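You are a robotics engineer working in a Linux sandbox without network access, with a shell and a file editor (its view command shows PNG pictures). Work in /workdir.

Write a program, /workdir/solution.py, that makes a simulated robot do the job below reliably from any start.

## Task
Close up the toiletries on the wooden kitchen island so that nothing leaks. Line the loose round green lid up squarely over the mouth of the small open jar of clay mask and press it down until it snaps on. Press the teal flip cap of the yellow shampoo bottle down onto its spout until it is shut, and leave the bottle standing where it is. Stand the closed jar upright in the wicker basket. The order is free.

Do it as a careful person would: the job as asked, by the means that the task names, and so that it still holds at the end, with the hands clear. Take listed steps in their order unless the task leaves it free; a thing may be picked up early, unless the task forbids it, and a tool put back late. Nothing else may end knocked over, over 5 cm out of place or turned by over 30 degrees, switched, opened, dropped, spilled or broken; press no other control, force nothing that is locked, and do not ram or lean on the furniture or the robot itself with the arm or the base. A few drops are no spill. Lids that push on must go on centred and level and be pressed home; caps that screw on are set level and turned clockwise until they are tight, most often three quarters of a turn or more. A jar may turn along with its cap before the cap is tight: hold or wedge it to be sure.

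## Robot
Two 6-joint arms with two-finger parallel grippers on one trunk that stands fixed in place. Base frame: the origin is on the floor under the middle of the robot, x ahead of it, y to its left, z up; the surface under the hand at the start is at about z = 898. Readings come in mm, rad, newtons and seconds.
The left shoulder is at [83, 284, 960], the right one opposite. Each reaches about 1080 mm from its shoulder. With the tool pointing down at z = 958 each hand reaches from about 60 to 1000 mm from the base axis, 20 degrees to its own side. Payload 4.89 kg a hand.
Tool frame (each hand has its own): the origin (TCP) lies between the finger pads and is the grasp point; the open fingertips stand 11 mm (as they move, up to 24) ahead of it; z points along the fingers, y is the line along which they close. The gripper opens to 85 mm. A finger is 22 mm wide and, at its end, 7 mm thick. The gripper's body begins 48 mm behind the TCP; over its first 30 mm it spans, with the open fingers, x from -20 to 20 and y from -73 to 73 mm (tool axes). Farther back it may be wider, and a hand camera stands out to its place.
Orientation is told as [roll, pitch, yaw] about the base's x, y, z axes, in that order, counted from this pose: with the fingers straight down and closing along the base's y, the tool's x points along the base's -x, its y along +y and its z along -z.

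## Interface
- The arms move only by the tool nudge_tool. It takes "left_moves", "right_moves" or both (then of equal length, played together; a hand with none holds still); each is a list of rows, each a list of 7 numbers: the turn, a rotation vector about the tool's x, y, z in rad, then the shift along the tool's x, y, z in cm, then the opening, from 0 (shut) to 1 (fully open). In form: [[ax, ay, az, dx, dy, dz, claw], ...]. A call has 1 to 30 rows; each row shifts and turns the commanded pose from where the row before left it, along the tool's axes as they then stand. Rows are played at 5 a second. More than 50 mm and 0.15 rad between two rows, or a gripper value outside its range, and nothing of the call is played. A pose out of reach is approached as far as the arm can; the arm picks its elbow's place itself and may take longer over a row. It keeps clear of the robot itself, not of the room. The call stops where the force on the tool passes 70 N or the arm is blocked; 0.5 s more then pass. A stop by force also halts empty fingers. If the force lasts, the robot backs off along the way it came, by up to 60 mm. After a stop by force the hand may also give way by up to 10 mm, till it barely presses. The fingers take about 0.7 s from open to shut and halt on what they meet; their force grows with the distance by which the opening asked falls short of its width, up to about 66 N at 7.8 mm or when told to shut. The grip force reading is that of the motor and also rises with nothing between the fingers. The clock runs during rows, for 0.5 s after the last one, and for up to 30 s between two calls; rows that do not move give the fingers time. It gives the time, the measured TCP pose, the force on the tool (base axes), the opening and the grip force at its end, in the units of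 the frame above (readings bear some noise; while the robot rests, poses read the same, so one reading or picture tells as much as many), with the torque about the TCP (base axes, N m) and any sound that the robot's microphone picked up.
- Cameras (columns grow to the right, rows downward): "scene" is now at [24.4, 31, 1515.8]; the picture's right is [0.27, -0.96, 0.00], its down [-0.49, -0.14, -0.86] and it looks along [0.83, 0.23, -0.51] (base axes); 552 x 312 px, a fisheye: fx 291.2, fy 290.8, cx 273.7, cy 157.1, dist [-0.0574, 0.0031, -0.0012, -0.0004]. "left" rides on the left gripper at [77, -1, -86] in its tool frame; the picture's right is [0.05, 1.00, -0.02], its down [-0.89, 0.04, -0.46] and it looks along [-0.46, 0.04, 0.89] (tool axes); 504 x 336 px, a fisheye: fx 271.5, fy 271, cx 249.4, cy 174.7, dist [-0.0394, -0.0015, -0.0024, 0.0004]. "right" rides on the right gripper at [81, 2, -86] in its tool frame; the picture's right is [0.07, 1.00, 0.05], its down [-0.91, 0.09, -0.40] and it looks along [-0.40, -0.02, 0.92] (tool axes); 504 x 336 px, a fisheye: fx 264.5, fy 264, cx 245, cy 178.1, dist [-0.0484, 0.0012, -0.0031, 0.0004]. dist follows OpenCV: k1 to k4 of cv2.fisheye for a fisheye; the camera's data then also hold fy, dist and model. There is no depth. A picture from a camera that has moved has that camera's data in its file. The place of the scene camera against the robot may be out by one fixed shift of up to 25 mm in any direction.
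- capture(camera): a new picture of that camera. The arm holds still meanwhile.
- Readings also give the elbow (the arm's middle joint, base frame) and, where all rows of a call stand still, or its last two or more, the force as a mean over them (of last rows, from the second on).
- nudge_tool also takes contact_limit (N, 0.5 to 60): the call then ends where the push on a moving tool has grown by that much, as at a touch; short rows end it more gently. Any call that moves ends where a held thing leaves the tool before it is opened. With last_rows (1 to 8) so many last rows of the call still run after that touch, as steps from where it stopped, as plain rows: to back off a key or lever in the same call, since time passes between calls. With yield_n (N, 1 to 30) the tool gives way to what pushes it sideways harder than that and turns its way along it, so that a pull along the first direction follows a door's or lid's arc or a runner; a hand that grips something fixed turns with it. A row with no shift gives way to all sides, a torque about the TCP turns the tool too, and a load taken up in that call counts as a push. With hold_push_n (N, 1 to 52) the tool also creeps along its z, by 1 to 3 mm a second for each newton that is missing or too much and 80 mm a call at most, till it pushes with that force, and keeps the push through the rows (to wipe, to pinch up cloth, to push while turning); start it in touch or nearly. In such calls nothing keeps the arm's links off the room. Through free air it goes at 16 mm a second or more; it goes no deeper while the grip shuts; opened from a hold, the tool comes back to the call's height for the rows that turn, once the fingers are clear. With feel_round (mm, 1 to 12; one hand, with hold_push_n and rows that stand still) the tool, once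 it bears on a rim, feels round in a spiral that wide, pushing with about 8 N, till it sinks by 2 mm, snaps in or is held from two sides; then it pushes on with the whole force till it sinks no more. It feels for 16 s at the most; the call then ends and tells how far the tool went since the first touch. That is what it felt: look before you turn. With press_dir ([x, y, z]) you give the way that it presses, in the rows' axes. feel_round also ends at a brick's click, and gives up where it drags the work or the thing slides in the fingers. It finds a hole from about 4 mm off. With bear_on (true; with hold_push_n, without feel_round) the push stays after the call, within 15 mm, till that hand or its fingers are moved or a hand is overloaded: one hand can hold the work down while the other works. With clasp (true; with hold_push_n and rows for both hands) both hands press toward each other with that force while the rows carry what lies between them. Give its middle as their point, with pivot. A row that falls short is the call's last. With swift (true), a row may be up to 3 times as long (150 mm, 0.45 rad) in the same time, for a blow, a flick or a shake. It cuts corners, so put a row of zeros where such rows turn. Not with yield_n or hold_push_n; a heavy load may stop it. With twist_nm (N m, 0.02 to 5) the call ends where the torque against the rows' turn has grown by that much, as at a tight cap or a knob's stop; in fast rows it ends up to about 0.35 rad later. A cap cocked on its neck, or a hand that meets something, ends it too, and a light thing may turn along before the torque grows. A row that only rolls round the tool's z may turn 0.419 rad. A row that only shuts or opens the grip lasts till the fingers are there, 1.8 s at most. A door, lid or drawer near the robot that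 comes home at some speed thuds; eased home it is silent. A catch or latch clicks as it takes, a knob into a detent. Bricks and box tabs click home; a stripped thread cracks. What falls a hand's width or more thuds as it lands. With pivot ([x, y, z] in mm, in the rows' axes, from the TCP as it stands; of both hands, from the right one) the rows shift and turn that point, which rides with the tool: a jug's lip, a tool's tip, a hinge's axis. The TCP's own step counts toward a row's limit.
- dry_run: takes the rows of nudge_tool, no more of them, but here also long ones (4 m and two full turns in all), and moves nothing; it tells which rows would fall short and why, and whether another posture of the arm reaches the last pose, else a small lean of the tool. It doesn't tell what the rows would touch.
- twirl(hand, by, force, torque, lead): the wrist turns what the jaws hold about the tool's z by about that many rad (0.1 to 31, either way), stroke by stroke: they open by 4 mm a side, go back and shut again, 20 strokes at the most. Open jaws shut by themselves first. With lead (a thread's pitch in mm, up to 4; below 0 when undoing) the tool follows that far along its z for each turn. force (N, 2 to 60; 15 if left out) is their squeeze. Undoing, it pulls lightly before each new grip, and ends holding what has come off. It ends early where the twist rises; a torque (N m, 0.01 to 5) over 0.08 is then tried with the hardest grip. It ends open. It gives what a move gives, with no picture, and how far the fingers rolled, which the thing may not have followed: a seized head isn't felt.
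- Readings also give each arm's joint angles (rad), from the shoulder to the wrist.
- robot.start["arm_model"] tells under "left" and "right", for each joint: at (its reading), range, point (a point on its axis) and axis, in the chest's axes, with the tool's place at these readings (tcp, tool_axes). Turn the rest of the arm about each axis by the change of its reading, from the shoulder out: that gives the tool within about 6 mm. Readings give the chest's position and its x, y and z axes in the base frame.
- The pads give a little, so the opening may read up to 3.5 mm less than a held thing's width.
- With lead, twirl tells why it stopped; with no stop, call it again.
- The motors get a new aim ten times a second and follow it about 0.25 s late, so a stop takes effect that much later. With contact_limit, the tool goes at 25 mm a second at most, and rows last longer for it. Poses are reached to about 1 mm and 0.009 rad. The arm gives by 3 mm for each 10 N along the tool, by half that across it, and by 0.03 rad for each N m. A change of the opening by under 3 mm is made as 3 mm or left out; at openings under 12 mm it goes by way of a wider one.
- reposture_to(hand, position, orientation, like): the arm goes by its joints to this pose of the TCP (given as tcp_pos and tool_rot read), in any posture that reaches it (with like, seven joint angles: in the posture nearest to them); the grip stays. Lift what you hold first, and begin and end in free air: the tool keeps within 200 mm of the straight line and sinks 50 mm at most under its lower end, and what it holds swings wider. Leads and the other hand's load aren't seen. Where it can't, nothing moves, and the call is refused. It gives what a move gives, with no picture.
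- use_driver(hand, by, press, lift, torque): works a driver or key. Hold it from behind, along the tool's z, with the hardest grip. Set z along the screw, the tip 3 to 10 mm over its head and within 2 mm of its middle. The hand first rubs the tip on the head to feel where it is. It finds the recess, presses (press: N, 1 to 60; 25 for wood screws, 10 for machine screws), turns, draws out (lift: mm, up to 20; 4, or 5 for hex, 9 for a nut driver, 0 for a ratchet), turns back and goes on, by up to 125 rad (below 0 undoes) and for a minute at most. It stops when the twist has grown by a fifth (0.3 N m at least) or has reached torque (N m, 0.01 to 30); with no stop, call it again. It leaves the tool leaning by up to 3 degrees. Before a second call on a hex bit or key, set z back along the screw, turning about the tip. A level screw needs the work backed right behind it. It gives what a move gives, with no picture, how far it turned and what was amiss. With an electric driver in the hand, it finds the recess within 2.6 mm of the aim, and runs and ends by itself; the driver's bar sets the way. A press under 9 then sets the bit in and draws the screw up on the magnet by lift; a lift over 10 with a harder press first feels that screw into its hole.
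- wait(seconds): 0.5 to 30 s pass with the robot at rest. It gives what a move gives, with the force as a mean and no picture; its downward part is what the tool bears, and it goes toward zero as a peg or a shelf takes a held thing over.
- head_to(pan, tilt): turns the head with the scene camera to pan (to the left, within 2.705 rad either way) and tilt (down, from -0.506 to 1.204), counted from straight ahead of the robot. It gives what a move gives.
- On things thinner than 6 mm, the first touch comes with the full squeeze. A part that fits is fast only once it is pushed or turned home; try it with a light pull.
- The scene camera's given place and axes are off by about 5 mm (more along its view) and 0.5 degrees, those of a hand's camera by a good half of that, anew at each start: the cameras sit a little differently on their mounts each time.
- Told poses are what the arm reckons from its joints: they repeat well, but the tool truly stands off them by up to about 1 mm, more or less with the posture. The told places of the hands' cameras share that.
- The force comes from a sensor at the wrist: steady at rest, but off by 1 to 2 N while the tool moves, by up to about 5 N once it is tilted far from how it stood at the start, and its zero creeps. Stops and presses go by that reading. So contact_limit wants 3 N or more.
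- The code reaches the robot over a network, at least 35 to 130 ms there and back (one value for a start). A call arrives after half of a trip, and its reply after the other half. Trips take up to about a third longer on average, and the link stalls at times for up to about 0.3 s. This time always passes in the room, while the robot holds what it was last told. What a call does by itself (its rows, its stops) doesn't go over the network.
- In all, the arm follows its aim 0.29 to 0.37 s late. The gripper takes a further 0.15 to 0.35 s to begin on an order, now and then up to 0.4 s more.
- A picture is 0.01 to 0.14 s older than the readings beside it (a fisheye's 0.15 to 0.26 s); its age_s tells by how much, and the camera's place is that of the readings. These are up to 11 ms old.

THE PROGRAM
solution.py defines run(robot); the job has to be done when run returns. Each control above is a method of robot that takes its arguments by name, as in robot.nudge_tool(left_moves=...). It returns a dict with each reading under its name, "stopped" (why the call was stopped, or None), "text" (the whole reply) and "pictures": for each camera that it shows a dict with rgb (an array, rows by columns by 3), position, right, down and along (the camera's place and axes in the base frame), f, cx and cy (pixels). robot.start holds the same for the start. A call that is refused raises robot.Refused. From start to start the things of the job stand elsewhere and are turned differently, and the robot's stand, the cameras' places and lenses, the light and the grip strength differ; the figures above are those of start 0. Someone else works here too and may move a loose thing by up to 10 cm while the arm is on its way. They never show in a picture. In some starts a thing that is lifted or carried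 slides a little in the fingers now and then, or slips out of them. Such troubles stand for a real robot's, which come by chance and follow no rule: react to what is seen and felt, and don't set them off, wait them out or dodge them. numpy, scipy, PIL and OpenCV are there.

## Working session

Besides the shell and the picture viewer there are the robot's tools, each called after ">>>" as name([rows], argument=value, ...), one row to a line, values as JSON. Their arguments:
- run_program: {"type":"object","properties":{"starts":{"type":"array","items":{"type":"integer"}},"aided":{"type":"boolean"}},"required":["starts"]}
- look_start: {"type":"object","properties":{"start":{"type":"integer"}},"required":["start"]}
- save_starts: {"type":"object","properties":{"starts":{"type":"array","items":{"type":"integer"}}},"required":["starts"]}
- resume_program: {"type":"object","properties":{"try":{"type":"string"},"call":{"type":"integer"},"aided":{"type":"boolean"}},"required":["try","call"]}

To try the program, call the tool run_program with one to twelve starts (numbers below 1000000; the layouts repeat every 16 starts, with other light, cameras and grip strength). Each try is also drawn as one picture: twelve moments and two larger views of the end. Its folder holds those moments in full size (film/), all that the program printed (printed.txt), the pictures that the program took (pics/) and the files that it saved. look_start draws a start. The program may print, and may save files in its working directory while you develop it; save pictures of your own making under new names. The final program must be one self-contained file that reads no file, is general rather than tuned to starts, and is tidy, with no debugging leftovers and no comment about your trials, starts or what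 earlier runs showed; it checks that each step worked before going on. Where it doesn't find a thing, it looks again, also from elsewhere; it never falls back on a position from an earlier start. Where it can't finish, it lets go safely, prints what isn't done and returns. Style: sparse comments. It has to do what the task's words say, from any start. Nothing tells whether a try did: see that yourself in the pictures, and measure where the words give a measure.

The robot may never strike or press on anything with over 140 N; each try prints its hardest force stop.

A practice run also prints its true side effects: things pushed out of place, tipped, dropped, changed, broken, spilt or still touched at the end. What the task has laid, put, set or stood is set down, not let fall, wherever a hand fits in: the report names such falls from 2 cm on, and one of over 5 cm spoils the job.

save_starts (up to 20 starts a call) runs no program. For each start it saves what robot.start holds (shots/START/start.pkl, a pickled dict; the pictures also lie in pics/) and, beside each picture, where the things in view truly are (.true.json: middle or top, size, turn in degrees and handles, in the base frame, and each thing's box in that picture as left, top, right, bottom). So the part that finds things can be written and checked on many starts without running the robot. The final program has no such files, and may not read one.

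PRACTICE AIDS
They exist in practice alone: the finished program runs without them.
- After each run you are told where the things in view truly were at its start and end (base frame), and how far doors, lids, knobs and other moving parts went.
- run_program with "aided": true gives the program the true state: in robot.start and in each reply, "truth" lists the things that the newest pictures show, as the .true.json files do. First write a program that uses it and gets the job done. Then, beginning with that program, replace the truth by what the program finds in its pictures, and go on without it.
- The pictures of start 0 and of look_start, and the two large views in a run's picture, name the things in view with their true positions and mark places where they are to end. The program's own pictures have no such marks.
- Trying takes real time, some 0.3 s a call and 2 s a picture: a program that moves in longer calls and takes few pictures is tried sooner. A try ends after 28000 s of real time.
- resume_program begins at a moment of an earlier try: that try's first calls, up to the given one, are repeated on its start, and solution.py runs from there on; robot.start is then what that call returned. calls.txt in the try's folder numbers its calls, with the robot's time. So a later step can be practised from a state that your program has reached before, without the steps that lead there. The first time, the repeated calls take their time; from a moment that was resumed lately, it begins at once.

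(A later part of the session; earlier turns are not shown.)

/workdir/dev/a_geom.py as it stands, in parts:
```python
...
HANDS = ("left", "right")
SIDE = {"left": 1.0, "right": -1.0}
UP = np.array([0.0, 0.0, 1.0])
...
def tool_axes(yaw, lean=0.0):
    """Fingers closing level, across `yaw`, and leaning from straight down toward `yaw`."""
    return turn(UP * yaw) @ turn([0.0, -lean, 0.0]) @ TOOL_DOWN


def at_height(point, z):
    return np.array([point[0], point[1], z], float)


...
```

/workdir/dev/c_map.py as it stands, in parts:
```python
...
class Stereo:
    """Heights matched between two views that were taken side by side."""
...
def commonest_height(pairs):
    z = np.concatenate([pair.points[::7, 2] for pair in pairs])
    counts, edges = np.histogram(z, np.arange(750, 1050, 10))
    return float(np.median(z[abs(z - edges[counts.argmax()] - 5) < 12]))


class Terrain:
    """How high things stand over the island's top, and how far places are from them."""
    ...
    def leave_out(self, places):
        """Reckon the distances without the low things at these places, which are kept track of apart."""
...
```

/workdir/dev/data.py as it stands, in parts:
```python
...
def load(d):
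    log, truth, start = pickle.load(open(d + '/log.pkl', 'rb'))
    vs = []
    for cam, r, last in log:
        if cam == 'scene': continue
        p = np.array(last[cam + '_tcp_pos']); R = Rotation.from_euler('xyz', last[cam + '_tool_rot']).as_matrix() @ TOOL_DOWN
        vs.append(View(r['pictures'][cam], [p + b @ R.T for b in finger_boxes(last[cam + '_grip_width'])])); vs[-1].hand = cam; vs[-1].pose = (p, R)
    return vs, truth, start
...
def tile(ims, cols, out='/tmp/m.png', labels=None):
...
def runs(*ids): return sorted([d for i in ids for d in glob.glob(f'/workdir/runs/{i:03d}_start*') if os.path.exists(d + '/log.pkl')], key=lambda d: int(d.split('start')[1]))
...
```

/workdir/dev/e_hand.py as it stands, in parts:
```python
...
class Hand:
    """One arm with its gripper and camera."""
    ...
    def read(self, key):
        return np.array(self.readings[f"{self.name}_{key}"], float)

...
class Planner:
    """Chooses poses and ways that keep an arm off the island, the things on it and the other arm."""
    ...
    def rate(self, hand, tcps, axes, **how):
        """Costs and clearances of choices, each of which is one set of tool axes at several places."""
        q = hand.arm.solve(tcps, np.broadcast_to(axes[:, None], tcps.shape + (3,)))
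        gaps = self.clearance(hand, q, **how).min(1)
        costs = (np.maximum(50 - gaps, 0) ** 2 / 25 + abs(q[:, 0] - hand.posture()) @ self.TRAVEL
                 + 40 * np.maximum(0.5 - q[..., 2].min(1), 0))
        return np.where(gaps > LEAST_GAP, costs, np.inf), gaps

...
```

```bash
cd /workdir && cat dev/e_hand.py dev/rec.py dev/e5.py dev/data.py dev/mock.py dev/mont.py
```

```text
# ---------------------------------------------------------------- the arms

class Hand:
    """One arm with its gripper and camera."""

    def __init__(self, robot, name, readings):
        self.robot, self.name, self.readings = robot, name, readings
        self.arm = Kinematics(readings["arm_model"][name], np.array(readings["chest position"]))
        self.aim = tcp, axes = self.pose()
        camera = View(readings["pictures"][name])
        self.eye = (camera.origin - tcp) @ axes
        self.upper_ray = camera.rays(np.array([camera.middle[0], 80.0])) @ axes
        self.opening = OPEN
        self.load = np.zeros((0, 3))
        self.heard = ""

    def read(self, key):
        return np.array(self.readings[f"{self.name}_{key}"], float)

    def pose(self):
        return self.read("tcp_pos"), Rotation.from_euler("xyz", self.read("tool_rot")).as_matrix() @ TOOL_DOWN

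    def posture(self):
        return self.arm.solve(*self.aim, slack=3.0)

    def width(self):
        return float(np.clip(self.read("grip_width"), 0, OPEN))

    def bearing(self, place):
        return math.atan2(place[1] - self.arm.base[1], place[0] - self.arm.base[0])

    def spheres(self, q, width, load):
        """Centres and radii of spheres that cover the arm; the small ones are the fingertips and the load."""
        half, tip = width / 2, fingertip(width)
        parts = [(0, 0, -92, 40), (0, 0, -125, 42), (*(self.eye + (6, 0, -14)), 30), (52, 0, -110, 24)]
        for side in (-1, 1):
            parts += [(x, side * (half + 4), tip - z, 7) for x in (-6, 6) for z in (5, 17)]
            parts += [(0, side * (half + 12), tip - 36, 17), (0, side * (half / 2 + 30), -62, 25),
                      (0, side * 18, -68, 24)]
        parts = np.array(parts + [(*point, 4) for point in load])
        tcp, axes, (middle, end, bend, wrist) = self.arm.place(q)
        centres, radii = [tcp[..., None, :] + parts[:, :3] @ np.swapaxes(axes, -1, -2)], [parts[:, 3]]
        for start, stop, count, radius in (
                (wrist - 20 * axes[..., 2], wrist + 90 * axes[..., 2], 4, 45),
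                (bend + 0.2 * (bend - wrist), wrist, 4, 46), (end + 0.15 * (end - bend), bend, 5, 46),
                (middle, end, 10, 50), (self.arm.base + bend - end, middle + bend - end, 7, 66)):
            centres.append(np.linspace(start, stop, count, axis=-2))
            radii.append(np.full(count, radius))
        return np.concatenate(centres, -2), np.concatenate(radii)

    def _play(self, rows, **options):
        self.heard = ""
        for first in range(0, len(rows), 30):
            moves = [[*map(float, row), self.opening / OPEN] for row in rows[first:first + 30]]
            reply = self.robot.nudge_tool(**{f"{self.name}_moves": moves}, **options)
            self.readings.update(reply)
            self.heard += " ".join(line for line in reply["text"].splitlines() if line.startswith("heard"))
            if reply["stopped"]:
                break
        # Rows count from the commanded pose, which is followed here; small lags of the joints are not chased.
        (tcp, axes), (aim, aim_axes) = self.pose(), self.aim
        miss, twist = tcp - aim, turn_between(aim_axes, axes)
        self.aim = (aim + miss * (1.0 if np.linalg.norm(miss) > 1.2 else 0.5),
                    aim_axes @ turn(twist * (1.0 if np.linalg.norm(twist) > 0.02 else 0.3)))
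        return reply["stopped"]

    def follow(self, poses, step=40.0, rest=0, **options):
        """Go through these poses in straight lines. Returns why the arm was stopped, if it was."""
        (tcp, axes), rows = self.aim, []
        for next_tcp, next_axes in poses:
            shift, twist = next_tcp - tcp, turn_between(axes, next_axes)
            count = max(1, math.ceil(np.linalg.norm(shift) / step), math.ceil(np.linalg.norm(twist) / 0.145))
            for _ in range(count):
                rows.append([*twist / count, *shift @ axes / count / 10])
                axes = axes @ turn(twist / count)
            tcp = next_tcp
        self.aim = tcp, axes
        return self._play(rows + [np.zeros(6)] * rest, **options)

    def shift(self, by, step=20.0, **options):
        return self.follow([(self.aim[0] + by, self.aim[1])], step, **options)

    def stay(self, rows, **options):
        return self._play([np.zeros(6)] * rows, **options)

    def grip(self, opening):
        if opening != self.opening:
            self.opening = opening
            self.stay(1)

    def rise_to(self, z, step=15.0):
        """After a press the commanded pose may lie below the tool, so this goes by the readings."""
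        for _ in range(4):
            if self.pose()[0][2] > z - 3:
                break
            self.shift(UP * (z - self.aim[0][2]), step)

    def picture(self):
        self.readings.update(self.robot.wait(seconds=0.5))
        tcp, axes = self.pose()
        boxes = finger_boxes(self.width())
        return View(self.robot.capture(camera=self.name)["pictures"][self.name], [tcp + b @ axes.T for b in boxes])


class Planner:
    """Chooses poses and ways that keep an arm off the island, the things on it and the other arm."""

    TRAVEL = np.array([3.0, 2.0, 1.5, 2.0, 2.0, 0.8])

    def __init__(self, hands):
        self.hands = hands
        self.terrain = None
        self.loose = {}

    def clearance(self, hand, q, width=None, load=None, at=None):
        """Least gap round the arm in each posture. Working `at` a thing, it may touch that and the top."""
        gaps = np.full(q.shape[:-1], -np.inf)
        good = ~np.isnan(q[..., 0])
        centres, radii = hand.spheres(q[good], hand.width() if width is None else width,
                                      hand.load if load is None else load)
        floor = self.terrain.level if self.terrain else ROUGH_LEVEL + TALLEST
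        gap = np.where(radii < 50, centres[..., 2] - radii - floor, np.inf)
        if at:
            gap = np.where(radii < 20, np.inf, 2 * gap)
        if self.terrain:
            gap = np.minimum(gap, self.terrain.distance(centres) - radii)
        for name, top in self.loose.items():
            if name != at:
                gap = np.minimum(gap, np.hypot(np.maximum(flat_distance(centres, top) - LID_RADIUS, 0),
                                               np.maximum(centres[..., 2] - top[2], 0)) - radii)
        for other in self.hands:
            if other is not hand:
                big = radii > 28
                for centre, radius in zip(*other.spheres(other.posture(), OPEN, [])):
                    if radius > 20:
                        apart = np.linalg.norm(centres[:, big] - centre, axis=-1) - radii[big] - radius - 30
                        gap[:, big] = np.minimum(gap[:, big], apart)
        gaps[good] = gap.min(-1)
        return gaps

    def rate(self, hand, tcps, axes, **how):
        """Costs and clearances of choices, each of which is one set of tool axes at several places."""
        q = hand.arm.solve(tcps, np.broadcast_to(axes[:, None], tcps.shape + (3,)))
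        gaps = self.clearance(hand, q, **how).min(1)
        costs = (np.maximum(50 - gaps, 0) ** 2 / 25 + abs(q[:, 0] - hand.posture()) @ self.TRAVEL
                 + 40 * np.maximum(0.5 - q[..., 2].min(1), 0))
        return np.where(gaps > LEAST_GAP, costs, np.inf), gaps

    def route(self, hand, goal):
        """Postures from here to the goal, by way of raised ones where things stand between."""
        start = hand.posture()
        lifts = np.array([(0, 0, 0, 0, 0, 0)] + [(0, -up * (1 + fold / 2), up * fold, 0, 0, 0)
                                                 for up in (0.08, 0.16, 0.26, 0.38, 0.52, 0.7) for fold in (-0.5, 0.6)])
        firsts, lasts = (np.clip(q + lifts, np.minimum(q, hand.arm.LOW), np.maximum(q, hand.arm.HIGH))
                         for q in (start, goal))
        needed = min(20, self.clearance(hand, np.array([start, goal])).min() - 4)

        def cost(a, b, count):
            gaps = self.clearance(hand, np.linspace(a, b, count))
            length = np.linalg.norm((b - a) * self.TRAVEL, axis=-1)
            risk = (np.maximum(70 - gaps, 0) ** 2).mean(0) / 100
            return length * (1 + risk) + 10 * np.maximum(needed - gaps.min(0), 0), gaps.min(0)

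        (up, up_gap), (down, down_gap) = cost(start, firsts, 16), cost(lasts, goal, 16)
        over, over_gap = cost(firsts[:, None], lasts[None], 36)
        i, j = np.unravel_index(np.argmin(up[:, None] + over + down), over.shape)
        if min(up_gap[i], over_gap[i, j], down_gap[j]) < min(needed - 4, LEAST_GAP):
            raise Trouble("there is no clear way for the arm")
        return [start, firsts[i], lasts[j], goal]

    def travel(self, hand, tcp, axes):
        goal = hand.arm.solve(tcp, axes, slack=0.08)
        if np.isnan(goal[0]):
            raise Trouble("a place is out of reach")
        step = 25.0 if len(hand.load) else 42.0
        poses = []
        for a, b in itertools.pairwise(self.route(hand, goal)):
            tcps, turned, _ = hand.arm.place(np.linspace(a, b, 9))
            rows = max(np.linalg.norm(np.diff(tcps, axis=0), axis=1).max() / step,
                       max(np.linalg.norm(turn_between(*pair)) for pair in itertools.pairwise(turned)) / 0.14)
            if rows > 1e-6:
                poses += zip(*hand.arm.place(np.linspace(a, b, math.ceil(8 * rows) + 1)[1:])[:2])
        stopped = hand.follow(poses or [(tcp, axes)], step + 4)
        if stopped:
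            raise Trouble(f"the arm was stopped on its way: {stopped}")
        if np.linalg.norm(hand.pose()[0] - tcp) > 15:
            raise Trouble("the arm fell short of its aim")

    def park(self, hand):
        place = np.array([330.0, 520.0 * SIDE[hand.name], ROUGH_LEVEL + 440])
        if np.linalg.norm(hand.pose()[0] - place) > 20:
            roll = np.clip(hand.posture()[5], -2.2, 2.2)
            self.travel(hand, place, tool_axes(hand.arm.solve(place, TOOL_DOWN)[5] - roll))

    def make_way_for(self, hand):
        for other in self.hands:
            if other is not hand:
                self.park(other)

    def viewpoints(self, hand, target, eyes, baseline=0.0):
        """The best pose that shows the target from one of the eyes, the first preferred: cost, TCPs, axes."""
        tcps, axes, extra = [], [], []
        for (rank, eye), down, aside in itertools.product(enumerate(eyes), (0.38, 0.24), (0.0, -0.3, 0.3)):
            ray = unit(np.array([-math.tan(down), math.tan(aside), 1.0]))
            sight = unit(target - eye)
            facing = Rotation.align_vectors([sight], [TOOL_DOWN @ ray])[0].as_matrix() @ TOOL_DOWN
            for spun in turn(sight * np.arange(0, 2 * math.pi, math.pi / 12)[:, None]) @ facing:
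                half = unit(at_height(spun[:, 1], 0)) * baseline / 2
                tcps.append(eye - spun @ hand.eye + [-half, half])
                axes.append(spun)
                # A pair covers most with the camera beyond the fingers.
                extra.append(6 * rank + 12 * abs(aside) + 40 * (0.38 - down) - baseline / 8 * spun[0, 0])
        costs = self.rate(hand, np.array(tcps), np.array(axes))[0] + extra
        best = np.argmin(costs)
        return costs[best], tcps[best], axes[best]

    def stereo(self, hand, target, height):
        """A pair of pictures from about that far over the target, or None if the hand can't get there."""
        back = heading(hand.bearing(target))
        eyes = [target + UP * height - back * by for by in (0, 40, 80, 130, 190)]
        cost, tcps, axes = self.viewpoints(hand, target, eyes, baseline=64.0)
        if np.isinf(cost):
            return None
        self.make_way_for(hand)
        self.travel(hand, tcps[0], axes)
        first = hand.picture()
        hand.shift(tcps[1] - tcps[0], 33)
        return Stereo(first, hand.picture(), ROUGH_LEVEL)




import pickle as _pk, time as _time
class Rec:
    def __init__(s, robot):
        s._r = robot; s.start = robot.start; s.Refused = robot.Refused; s.log = []; s.last = dict(robot.start); s.truth = {}; s._note(robot.start)
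    def _note(s, r):
        for x in r.get('truth') or []: s.truth[x['name']] = x
    def __getattr__(s, name):
        def call(**kw):
            r = getattr(s._r, name)(**kw); s._note(r)
            if 'left_tcp_pos' in r: s.last = r
            if name == 'capture': s.log.append((kw['camera'], r, s.last))
            return r
        return call
    def save(s): _pk.dump((s.log, s.truth, s.start), open('log.pkl', 'wb'))
def run(robot):
    robot = Rec(robot)
    try: work(robot)
    finally: robot.save()
def work(robot):
    readings = dict(robot.start)
    hands = [Hand(robot, n, readings) for n in HANDS]
    pl = Planner(hands)
    for h in hands: pl.park(h)
    robot.head_to(pan=0, tilt=0.65); robot.wait(seconds=0.5)
    C = island_middle(View(robot.capture(camera='scene')['pictures']['scene']), 900)
    ST = {'left': [(-260, 60), (-110, 250), (70, 290), (70, 60)], 'right': [(-150, -70), (-120, -270), (90, -290), (150, -70)]}
    pairs = []
    for h in hands:
        for dx, dy in ST[h.name]:
            t = _time.process_time(); pairs.append(pl.stereo(h, C + [dx, dy, 0], 500))
    print('cpu', _time.process_time() - t, [p is None for p in pairs])
    pairs = [p for p in pairs if p]
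    level = commonest_height(pairs); T = robot.truth
    print(level, T['lid']['foot_top_z'], [round(commonest_height([p])) for p in pairs])
    pl.terrain = Terrain(pairs, level)
    pl.loose = {'lid': at_height(T['lid']['centre'], level + 9.5), 'jar': at_height(T['clay mask jar']['centre'], level + 49)}
    pl.terrain.leave_out(pl.loose.values())
    axes = np.array([tool_axes(a) for a in np.arange(0, 6.28, math.pi / 12)])
    def choice(h, name):
        top = pl.loose[name]
        tcps = np.stack([top - axes @ (h.eye + h.upper_ray * 175), top + UP * 36 + 0 * axes[:, 0], top + UP * 5 + 0 * axes[:, 0]], 1)
        c, g = pl.rate(h, tcps, axes, at=name); i = np.argmin(c)
        return c[i], g[i], tcps[i], axes[i]
    h = min(hands, key=lambda h: choice(h, 'lid')[0] + choice(h, 'jar')[0])
    pl.make_way_for(h)
    for name in ('lid', 'jar'):
        c, g, tcps, R = choice(h, name); print(h.name, name, round(c, 1), round(g, 1))
        pl.travel(h, tcps[0], R); h.picture()
        h.follow([(tcps[1], R)], 25); h.picture()
    f = T['junior shampoo bottle flip lid']; piv = np.array(f['pivot']); a = unit(np.array(f['axis'])); u = np.cross(a, UP)
    h = hands[0]; pl.make_way_for(h)
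    for eyes in ([piv + UP * 170 + a * k for k in (0, 40, 80, 120)], [piv + a * 140 + UP * k for k in (40, 80, 120)]):
        c, tcps, R = pl.viewpoints(h, piv, eyes); print('cap', round(c, 1))
        if np.isfinite(c): pl.travel(h, tcps[0], R); h.picture()
    pl.park(h)
import pickle, glob, json, os, sys, time
for f in sorted(glob.glob('/workdir/dev/[a-z]_*.py')): exec(compile(open(f).read(), f, 'exec'))
def load(d):
    log, truth, start = pickle.load(open(d + '/log.pkl', 'rb'))
    vs = []
    for cam, r, last in log:
        if cam == 'scene': continue
        p = np.array(last[cam + '_tcp_pos']); R = Rotation.from_euler('xyz', last[cam + '_tool_rot']).as_matrix() @ TOOL_DOWN
        vs.append(View(r['pictures'][cam], [p + b @ R.T for b in finger_boxes(last[cam + '_grip_width'])])); vs[-1].hand = cam; vs[-1].pose = (p, R)
    return vs, truth, start
RUNS = sorted(glob.glob('/workdir/runs/00[56]_start*'), key=lambda d: int(d.split('start')[1]))
def tile(ims, cols, out='/tmp/m.png', labels=None):
    ims = [np.clip(i, 0, 255).astype(np.uint8) for i in ims]
    ims = [np.dstack([i] * 3) if i.ndim == 2 else i for i in ims]
    h = max(i.shape[0] for i in ims); w = max(i.shape[1] for i in ims)
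    M = np.zeros((h * (-(-len(ims) // cols)), w * cols, 3), np.uint8)
    for j, i in enumerate(ims):
        i = np.ascontiguousarray(i)
        if labels: cv2.putText(i, str(labels[j]), (3, 14), 0, 0.5, (255, 0, 255), 1)
        M[h * (j // cols):h * (j // cols) + i.shape[0], w * (j % cols):w * (j % cols) + i.shape[1]] = i
    cv2.imwrite(out, M[..., ::-1])
RUNS2 = sorted([d for d in glob.glob('/workdir/runs/007_start*') if os.path.exists(d + '/log.pkl')], key=lambda d: int(d.split('start')[1]))
def heat(h, lo=-20, hi=300):
    im = cv2.applyColorMap(np.clip((np.nan_to_num(h) - lo) / (hi - lo) * 255, 0, 255).astype(np.uint8), cv2.COLORMAP_TURBO)[..., ::-1].copy()
    im[np.isnan(h)] = 0
    return im
def runs(*ids): return sorted([d for i in ids for d in glob.glob(f'/workdir/runs/{i:03d}_start*') if os.path.exists(d + '/log.pkl')], key=lambda d: int(d.split('start')[1]))
def drawmap(ter, T=None, k=3):
    im = cv2.resize(heat(ter.heights), None, fx=k, fy=k, interpolation=cv2.INTER_NEAREST)
    def px(p): return (((np.asarray(p)[..., :2] - ter.LOW) / ter.CELL + .5) * k)[..., ::-1].astype(np.int32)
    for n, t in (T or {}).items():
        if 'size' in t and 'centre' in t:
            a = math.radians(t['yaw']); c = np.array(t['centre'])
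            if t['size'][0] == t['size'][1]: P = circle(c, t['size'][0] / 2, 20)
            else: P = np.array([c + heading(a) * i * t['size'][0] / 2 + heading(a + math.pi / 2) * j * t['size'][1] / 2 for i, j in ((1, 1), (1, -1), (-1, -1), (-1, 1))])
            cv2.polylines(im, [px(P).copy()], True, (255, 255, 255), 1)
    return im[::-1, ::-1][:, 25 * k:-15 * k]
import pickle, copy
class Mock:
    class Refused(Exception): pass
    def __init__(s, n):
        s.start = pickle.load(open(f'/workdir/shots/{n}/start.pkl', 'rb')); s.r = dict(s.start); s.r['text'] = ''; s.r['pictures'] = {}; s.rows = 0
        s.p = {h: (np.array(s.r[h + '_tcp_pos']), Rotation.from_euler('xyz', s.r[h + '_tool_rot']).as_matrix() @ TOOL_DOWN) for h in HANDS}
        s.p0 = dict(s.p)
    def nudge_tool(s, **kw):
        for h in HANDS:
            rows = kw.get(h + '_moves') or []
            assert len(rows) <= 30
            for r in rows:
                assert np.linalg.norm(r[:3]) <= .15 and np.linalg.norm(r[3:6]) <= 5
                p, R = s.p[h]; s.p[h] = p + R @ np.array(r[3:6]) * 10, R @ turn(r[:3]); s.r[h + '_grip_width'] = 85 * r[6]; s.rows += 1
            s.r[h + '_tcp_pos'] = s.p[h][0]; s.r[h + '_tool_rot'] = Rotation.from_matrix(s.p[h][1] @ TOOL_DOWN).as_euler('xyz')
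        return dict(s.r)
    def wait(s, **kw): return dict(s.r)
    head_to = wait
    def capture(s, camera):
        c = dict(s.start['pictures'][camera])
        if camera != 'scene':
            M = s.p[camera][1] @ s.p0[camera][1].T
            c['position'] = s.p[camera][0] + M @ (c['position'] - s.p0[camera][0])
            for k in ('right', 'down', 'along'): c[k] = M @ c[k]
            print(camera, c['position'].round(), c['along'].round(2), c['down'].round(2), s.rows)
        return {'pictures': {camera: c}}
import sys
from PIL import Image, ImageDraw
def mont(files,out,cols=3,scale=1.0):
    ims=[Image.open(f).convert('RGB') for f in files]
    w=int(max(i.width for i in ims)*scale);h=int(max(i.height for i in ims)*scale)
    M=Image.new('RGB',(w*cols,h*((len(ims)+cols-1)//cols)))
    for j,i in enumerate(ims):
        i=i.resize((int(i.width*scale),int(i.height*scale)),Image.BICUBIC)
        ImageDraw.Draw(i).text((3,3),'/'.join(files[j].split('/')[-3:]),fill=(255,0,255))
        M.paste(i,(w*(j%cols),h*(j//cols)))
    M.save(out)
if __name__=='__main__':
    mont(sys.argv[4:],sys.argv[1],int(sys.argv[2]),float(sys.argv[3]))
```

View /workdir/start0/pics/000_scene.png

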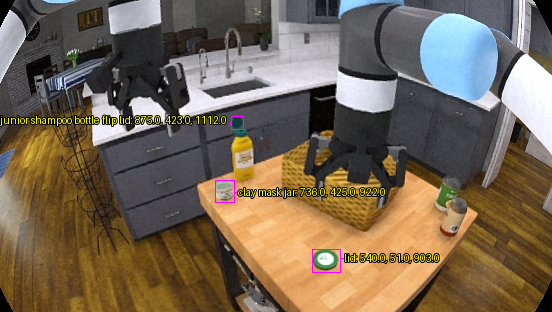

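```bash
cd /workdir && ls runs/009_start0 runs/009_start0/pics && python3 - <<'E'
import sys; sys.path.insert(0,'dev')
exec(open('dev/data.py').read())
vs,T,st=load('runs/009_start0')
for k,v in T.items(): print(k,v)
ims=[]
for d in ['runs/009_start0','runs/009_start4','runs/009_start13','runs/009_start106','runs/009_start115']:
    vs,T,st=load(d)
    ims+= [v.rgb for v in vs[16:20]]
tile(ims,4)
E
nproc
```

```text
runs/009_start0:
calls.txt
film
film.png
log.pkl
pics
printed.txt
solution.py

runs/009_start0/pics:
000_left.json
000_left.png
000_right.json
000_right.png
000_scene.json
000_scene.png
006_scene.json
006_scene.png
010_left.json
010_left.png
013_left.json
013_left.png
017_left.json
017_left.png
020_left.json
020_left.png
024_left.json
024_left.png
027_left.json
027_left.png
031_left.json
031_left.png
034_left.json
034_left.png
039_right.json
039_right.png
043_right.json
043_right.png
046_right.json
046_right.png
050_right.json
050_right.png
053_right.json
053_right.png
057_right.json
057_right.png
060_right.json
060_right.png
064_right.json
064_right.png
070_left.json
070_left.png
073_left.json
073_left.png
077_left.json
077_left.png
080_left.json
080_left.png
084_left.json
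084_left.png
088_left.json
088_left.png
clay mask jar {'name': 'clay mask jar', 'centre': [776.0, 372.0, 922.0], 'size': [64.0, 64.0, 49.0], 'yaw': -27.0, 'tilt': 0, 'foot_top_z': [898.0, 947.0]}
junior shampoo bottle flip lid {'name': 'junior shampoo bottle flip lid', 'centre': [875.0, 423.0, 1112.0], 'handles': [[878.0, 426.0, 1134.0]], 'moves': 'turns', 'axis': [-0.77, 0.64, 0.0], 'pivot': [868.0, 414.0, 1094.0], 'now': 110.0, 'shut_open': [0.0, 150.0]}
lid {'name': 'lid', 'centre': [540.0, 51.0, 903.0], 'size': [72.0, 72.0, 10.0], 'yaw': -35.0, 'tilt': 0, 'foot_top_z': [898.0, 907.0]}
cart basket {'name': 'cart basket', 'top': [870.0, 35.0, 904.0], 'size': [277.0, 335.0], 'yaw': -26.0}
junior shampoo bottle {'name': 'junior shampoo bottle', 'centre': [855.0, 398.0, 995.0], 'size': [76.0, 44.0, 195.0], 'yaw': -40.0, 'tilt': 0, 'foot_top_z': [898.0, 1092.0]}
wicker basket {'name': 'wicker basket', 'centre': [870.0, 35.0, 965.0], 'size': [289.0, 346.0, 135.0], 'yaw': -26.0, 'tilt': 0, 'foot_top_z': [898.0, 1032.0]}
root beer can {'name': 'root beer can', 'centre': [716.0, -343.0, 959.0], 'size': [66.0, 66.0, 122.0], 'yaw': 135.0, 'tilt': 0, 'foot_top_z': [898.0, 1020.0]}
pineapple can {'name': 'pineapple can', 'centre': [851.0, -352.0, 953.0], 'size': [75.0, 75.0, 110.0], 'yaw': -63.0, 'tilt': 0, 'foot_top_z': [898.0, 1008.0]}
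right island basket {'name': 'right island basket', 'centre': [556.0, 37.0, 694.0], 'handles': [[424.0, 148.0, 746.0]], 'moves': 'slides', 'axis': [-0.77, 0.64, 0.0], 'now': 0.0, 'shut_open': [0.0, 240.0]}
left island basket {'name': 'left island basket', 'centre': [743.0, 261.0, 694.0], 'handles': [[611.0, 372.0, 746.0]], 'moves': 'slides', 'axis': [-0.77, 0.64, 0.0], 'now': 0.0, 'shut_open': [0.0, 240.0]}
2
```

View /tmp/m.png

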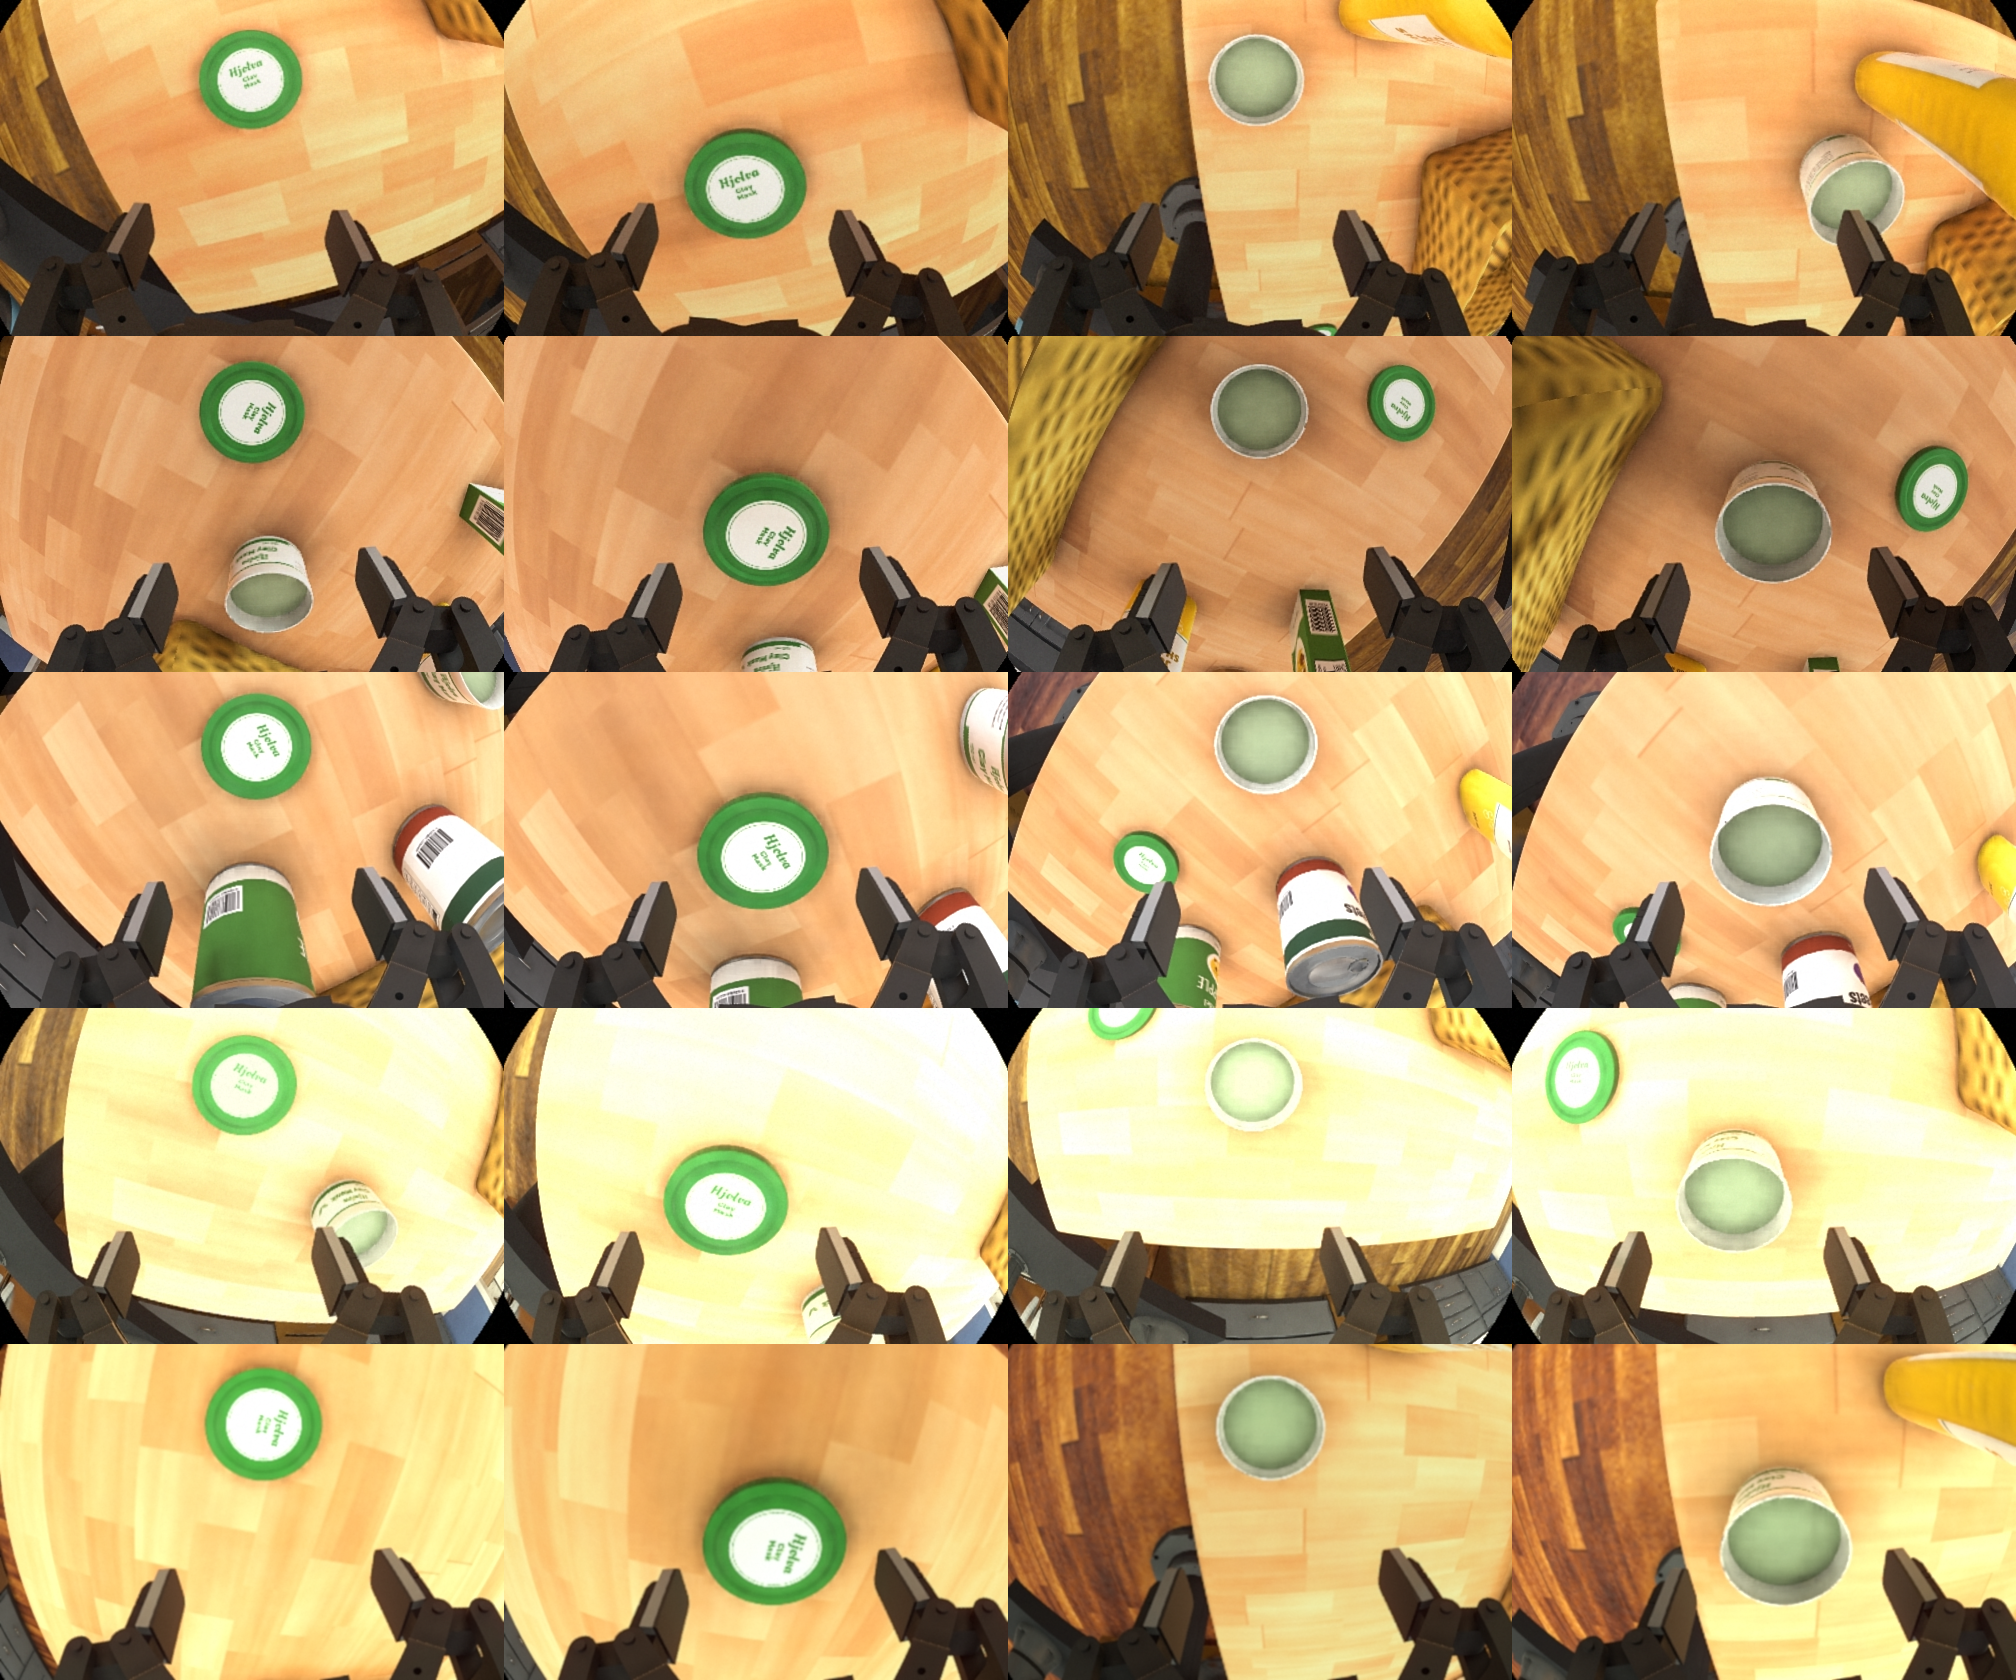

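```bash
cd /workdir && cat > /tmp/d1.py <<'E'
exec(open('dev/data.py').read())
exec(open('dev/mock.py').read())
class R0:
    pass
for d in runs(9):
    vs,T,st=load(d)
    t=time.time()
    pairs=[Stereo(vs[i],vs[i+1],900) for i in range(0,16,2)]
    level=T['lid']['foot_top_z'][0]
    ter=Terrain(pairs,level)
    print(d, 'cpu',round(time.time()-t,1), level, commonest_height(pairs))
    rd=dict(st); hands=[Hand(None,n,rd) for n in HANDS]; pl=Planner(hands); pl.terrain=ter
    for h in hands: h.aim=(np.array([330.0, 520.0 * SIDE[h.name], 1340]), tool_axes(0))
    pl.loose = {'lid': at_height(T['lid']['centre'], level + 9.5), 'jar': at_height(T['clay mask jar']['centre'], level + 49)}
    ter.leave_out(pl.loose.values())
    axes = np.array([tool_axes(a) for a in np.arange(0, 6.28, math.pi / 12)])
    for name in ('lid','jar'):
      top=pl.loose[name]
      for h in hands:
        out=[]
        for tc in (top - axes @ (h.eye + h.upper_ray * 175), top + UP * 36 + 0 * axes[:, 0], top + UP * 5 + 0 * axes[:, 0]):
            c,g=pl.rate(h,tc[:,None],axes,at=name); out.append(round(g.max(),1))
        print('  ',name,top.round(),h.name,out)
    h=np.nan_to_num(ter.heights); lab,n=ndimage.label(h>22,np.ones((3,3)))
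    print('   blobs',sorted([(int((lab==i).sum()),int(h[lab==i].max()),tuple(ter.grid[lab==i].mean(0)[:2].round().astype(int).tolist())) for i in range(1,n+1)]))
E
python3 /tmp/d1.py; cat runs/009_start11/printed.txt runs/009_start8/printed.txt
```

```text
/workdir/runs/009_start0 cpu 2.1 898.0 900.9689344296396
   lid [540.  51. 908.] left [np.float64(117.0), np.float64(104.7), np.float64(100.4)]
   lid [540.  51. 908.] right [np.float64(119.4), np.float64(104.7), np.float64(100.4)]
   jar [776. 372. 947.] left [np.float64(41.3), np.float64(23.1), np.float64(7.1)]
   jar [776. 372. 947.] right [np.float64(-inf), np.float64(-inf), np.float64(-inf)]
   blobs [(1, 22, (792, 56)), (1, 23, (592, 208)), (1, 26, (824, 352)), (1, 26, (1144, 64)), (1, 30, (1192, 192)), (1, 31, (1264, 128)), (1, 324, (720, 248)), (2, 23, (756, 0)), (2, 23, (876, -428)), (2, 24, (676, 156)), (2, 27, (352, -108)), (2, 30, (532, -248)), (2, 30, (892, -416)), (2, 30, (1120, 44)), (2, 31, (1076, 288)), (2, 42, (1220, 160)), (5, 28, (560, 70)), (5, 245, (203, 18)), (6, 35, (1103, 119)), (7, 280, (226, -19)), (14, 29, (509, 47)), (100, 147, (711, -337)), (112, 230, (856, 404)), (119, 132, (851, -345)), (124, 62, (741, 432)), (568, 344, (866, 40))]
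/workdir/runs/009_start4 cpu 2.0 893.0 898.0475865494831
   lid [530. -87. 902.] left [np.float64(129.8), np.float64(66.9), np.float64(62.4)]
   lid [530. -87. 902.] right [np.float64(86.2), np.float64(81.7), np.float64(67.7)]
   jar [ 653. -119.  942.] left [np.float64(86.1), np.float64(26.9), np.float64(-2.8)]
   jar [ 653. -119.  942.] right [np.float64(81.1), np.float64(57.4), np.float64(33.8)]
   blobs [(1, 22, (376, -216)), (1, 22, (640, 152)), (1, 22, (712, -96)), (1, 22, (728, -144)), (1, 22, (880, -8)), (1, 22, (944, -104)), (1, 22, (1160, -8)), (1, 24, (296, -192)), (1, 24, (936, 96)), (1, 26, (864, 184)), (1, 65, (840, 352)), (1, 348, (744, -376)), (2, 27, (696, 196)), (3, 22, (928, 72)), (3, 31, (832, -80)), (3, 45, (1200, -64)), (6, 176, (835, 320)), (7, 33, (841, -31)), (85, 267, (678, 115)), (121, 231, (837, 46)), (125, 63, (657, -116)), (156, 231, (834, 247)), (611, 158, (913, -249))]
/workdir/runs/009_start8 cpu 1.8 900.0 901.9561869812559
   lid [ 535. -172.  910.] left [np.float64(135.3), np.float64(107.8), np.float64(91.6)]
   lid [ 535. -172.  910.] right [np.float64(-44.8), np.float64(-49.2), np.float64(-49.7)]
   jar [ 681. -222.  949.] left [np.float64(72.0), np.float64(-inf), np.float64(-inf)]
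   jar [ 681. -222.  949.] right [np.float64(-49.8), np.float64(-51.4), np.float64(-51.6)]
   blobs [(1, 22, (624, -672)), (1, 22, (888, -216)), (1, 22, (936, -136)), (1, 24, (600, -632)), (1, 24, (624, -392)), (1, 24, (880, -232)), (1, 25, (536, -168)), (1, 25, (720, -408)), (1, 25, (800, -496)), (1, 25, (816, -368)), (1, 25, (832, -352)), (1, 26, (752, -336)), (1, 26, (824, -520)), (1, 26, (992, 88)), (1, 26, (1072, -8)), (1, 26, (1120, -400)), (1, 27, (952, -528)), (1, 30, (1008, 24)), (1, 31, (648, -432)), (2, 23, (1076, -112)), (2, 24, (800, 20)), (2, 25, (808, -284)), (2, 25, (908, -116)), (2, 25, (1068, -432)), (2, 27, (848, -252)), (2, 27, (852, -304)), (2, 28, (1140, -112)), (2, 38, (992, -500)), (3, 27, (867, -491)), (3, 27, (928, -448)), (3, 29, (1216, -203)), (3, 29, (1245, -251)), (4, 25, (898, -476)), (5, 28, (1069, -286)), (5, 38, (1262, -278)), (5, 39, (1160, -139)), (6, 27, (841, -141)), (12, 159, (215, -265)), (14, 75, (943, -558)), (96, 155, (1026, -44)), (134, 232, (849, -47)), (728, 153, (838, -330))]
/workdir/runs/009_start11 cpu 1.6 892.0 895.0670518352833
   lid [544.  86. 902.] left [np.float64(51.3), np.float64(24.4), np.float64(22.8)]
   lid [544.  86. 902.] right [np.float64(40.8), np.float64(24.4), np.float64(22.8)]
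   jar [535. 273. 941.] left [np.float64(98.4), np.float64(100.8), np.float64(94.7)]
   jar [535. 273. 941.] right [np.float64(106.3), np.float64(100.8), np.float64(94.7)]
   blobs [(1, 22, (992, 24)), (1, 22, (1136, 56)), (1, 22, (1152, -56)), (1, 23, (448, -152)), (1, 23, (552, 88)), (1, 23, (1128, -80)), (1, 25, (1104, -104)), (1, 29, (328, -48)), (1, 35, (680, 504)), (1, 39, (1200, 224)), (1, 68, (624, 416)), (1, 71, (616, 432)), (2, 23, (804, 120)), (3, 27, (1293, 136)), (3, 28, (1163, -19)), (3, 29, (829, 107)), (3, 29, (957, 413)), (3, 38, (899, 435)), (4, 24, (556, -28)), (4, 302, (814, 632)), (4, 335, (816, 580)), (8, 59, (662, 476)), (86, 61, (535, 275)), (94, 140, (1135, 116)), (100, 227, (664, 388)), (127, 221, (854, 389)), (590, 155, (754, -53))]
/workdir/runs/009_start13 cpu 1.7 900.0 900.9729354288321
   lid [ 600. -121.  910.] left [np.float64(68.8), np.float64(43.5), np.float64(39.1)]
   lid [ 600. -121.  910.] right [np.float64(76.4), np.float64(43.5), np.float64(39.1)]
   jar [723. -13. 949.] left [np.float64(107.5), np.float64(61.2), np.float64(39.9)]
   jar [723. -13. 949.] right [np.float64(101.9), np.float64(61.2), np.float64(39.9)]
   blobs [(1, 22, (632, -168)), (1, 22, (776, -232)), (1, 23, (776, -304)), (1, 23, (1296, -272)), (1, 24, (752, 48)), (1, 24, (1176, -376)), (1, 26, (872, -344)), (1, 37, (1264, -128)), (2, 24, (920, -284)), (2, 26, (896, -268)), (3, 25, (901, -301)), (4, 27, (1004, -228)), (4, 71, (368, -202)), (6, 30, (769, -575)), (7, 30, (855, -197)), (9, 26, (804, -261)), (110, 132, (621, -245)), (113, 233, (961, -62)), (117, 67, (725, -8)), (131, 136, (768, -163)), (560, 153, (908, -422))]
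/workdir/runs/009_start103 cpu 1.8 909.0 915.0781870475549
   lid [532. -78. 918.] left [np.float64(111.1), np.float64(100.2), np.float64(98.4)]
   lid [532. -78. 918.] right [np.float64(102.2), np.float64(100.2), np.float64(98.4)]
   jar [838. 125. 958.] left [np.float64(37.7), np.float64(20.3), np.float64(14.9)]
   jar [838. 125. 958.] right [np.float64(-inf), np.float64(-inf), np.float64(-inf)]
   blobs [(1, 22, (624, -384)), (1, 22, (656, -352)), (1, 22, (672, -440)), (1, 22, (672, 64)), (1, 22, (688, -312)), (1, 22, (696, -336)), (1, 22, (744, -80)), (1, 22, (808, -416)), (1, 22, (832, 48)), (1, 22, (880, -352)), (1, 22, (888, -312)), (1, 22, (912, -328)), (1, 22, (960, -464)), (1, 22, (960, 80)), (1, 22, (1016, -344)), (1, 22, (1096, -120)), (1, 22, (1216, -208)), (1, 23, (720, -264)), (1, 23, (880, -384)), (1, 23, (880, 88)), (1, 23, (936, 128)), (1, 23, (1056, 16)), (1, 23, (1080, -120)), (1, 23, (1128, -344)), (1, 23, (1128, -8)), (1, 25, (920, -112)), (1, 25, (1056, 32)), (1, 29, (736, 208)), (1, 34, (1104, -360)), (2, 22, (896, 76)), (2, 22, (932, -308)), (2, 22, (956, -328)), (2, 23, (804, 48)), (2, 23, (944, 52)), (2, 23, (948, -176)), (2, 23, (1064, -124)), (2, 23, (1096, -292)), (2, 23, (1284, -212)), (2, 24, (708, -292)), (2, 24, (908, -128)), (2, 26, (1032, -100)), (2, 27, (800, -308)), (2, 28, (792, -556)), (2, 29, (820, -144)), (2, 29, (1132, -212)), (2, 30, (728, 92)), (2, 30, (1104, -4)), (2, 32, (880, -540)), (3, 22, (827, -389)), (3, 22, (845, -323)), (3, 22, (941, -355)), (3, 22, (995, -288)), (3, 23, (688, -432)), (3, 23, (1021, -75)), (3, 23, (1160, -176)), (3, 25, (843, -37)), (3, 25, (1077, -149)), (4, 24, (816, -114)), (4, 25, (1152, -310)), (4, 26, (768, -90)), (4, 33, (970, 206)), (5, 29, (1301, -179)), (6, 23, (965, -285)), (6, 34, (272, -108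)), (7, 32, (632, -434)), (9, 34, (730, -430)), (10, 27, (1190, -279)), (14, 50, (1090, -175)), (16, 23, (828, -354)), (255, 160, (720, -2)), (299, 228, (865, 157)), (605, 155, (899, -316))]
/workdir/runs/009_start106 cpu 1.8 897.0 900.0
   lid [602. -45. 906.] left [np.float64(95.4), np.float64(37.1), np.float64(37.1)]
   lid [602. -45. 906.] right [np.float64(101.3), np.float64(80.6), np.float64(76.9)]
   jar [ 624. -181.  946.] left [np.float64(121.2), np.float64(75.4), np.float64(55.0)]
   jar [ 624. -181.  946.] right [np.float64(118.3), np.float64(75.4), np.float64(55.0)]
   blobs [(1, 22, (928, -72)), (1, 22, (1280, -224)), (1, 23, (680, -160)), (1, 23, (1152, -136)), (1, 23, (1160, 88)), (1, 23, (1336, -104)), (1, 24, (1160, -64)), (1, 25, (952, -432)), (1, 27, (944, 200)), (1, 305, (752, -64)), (2, 23, (908, 160)), (2, 27, (832, -132)), (2, 28, (1088, 156)), (2, 49, (1060, -64)), (3, 29, (1272, -32)), (4, 24, (886, -104)), (4, 27, (1028, 16)), (7, 32, (1095, -72)), (113, 65, (622, -179)), (141, 248, (936, 41)), (214, 313, (795, 165)), (616, 154, (1021, -256))]
/workdir/runs/009_start115 cpu 1.7 895.0 886.0374122680316
   lid [570. -45. 904.] left [np.float64(227.1), np.float64(165.0), np.float64(103.0)]
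   lid [570. -45. 904.] right [np.float64(241.9), np.float64(165.0), np.float64(103.0)]
   jar [815. 282. 944.] left [np.float64(74.9), np.float64(60.8), np.float64(57.2)]
   jar [815. 282. 944.] right [np.float64(-inf), np.float64(-inf), np.float64(-inf)]
   blobs [(1, 22, (792, -160)), (1, 23, (896, -400)), (1, 24, (920, -328)), (1, 37, (944, 320)), (2, 26, (1320, -92)), (2, 30, (1300, -104)), (87, 145, (699, -316)), (106, 65, (820, 285)), (110, 223, (951, 266)), (547, 147, (1009, -241))]
cpu 0.4700912260000001 [False, False, False, False, False, False, False, False]
895.0672811015947 [892.0, 902.0] [888, 888, 896, 887, 897, 894, 897, 895]
left lid inf -15.7
Traceback (most recent call last):
  File "solution.py", line 570, in run
    try: work(robot)
         ~~~~^^^^^^^
  File "solution.py", line 601, in work
    pl.travel(h, tcps[0], R); h.picture()
    ~~~~~~~~~^^^^^^^^^^^^^^^
  File "solution.py", line 506, in travel
    raise Trouble(f"the arm was stopped on its way: {stopped}")
<run_path>.Trouble: the arm was stopped on its way: stopped in row 22 (left hand): the force on the tool passed its limit at 70 N (the readings are from after the stop); the commanded pose is now the measured one
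cpu 0.5200495580000002 [False, False, False, False, False, False, False, False]
901.9561869812559 [900.0, 909.0] [902, 901, 901, 901, 914, 901, 914, 904]
left lid 7.2 57.3
left jar inf -inf
Traceback (most recent call last):
  File "solution.py", line 570, in run
    try: work(robot)
         ~~~~^^^^^^^
  File "solution.py", line 601, in work
    pl.travel(h, tcps[0], R); h.picture()
    ~~~~~~~~~^^^^^^^^^^^^^^^
  File "solution.py", line 495, in travel
    raise Trouble("a place is out of reach")
<run_path>.Trouble: a place is out of reach
```

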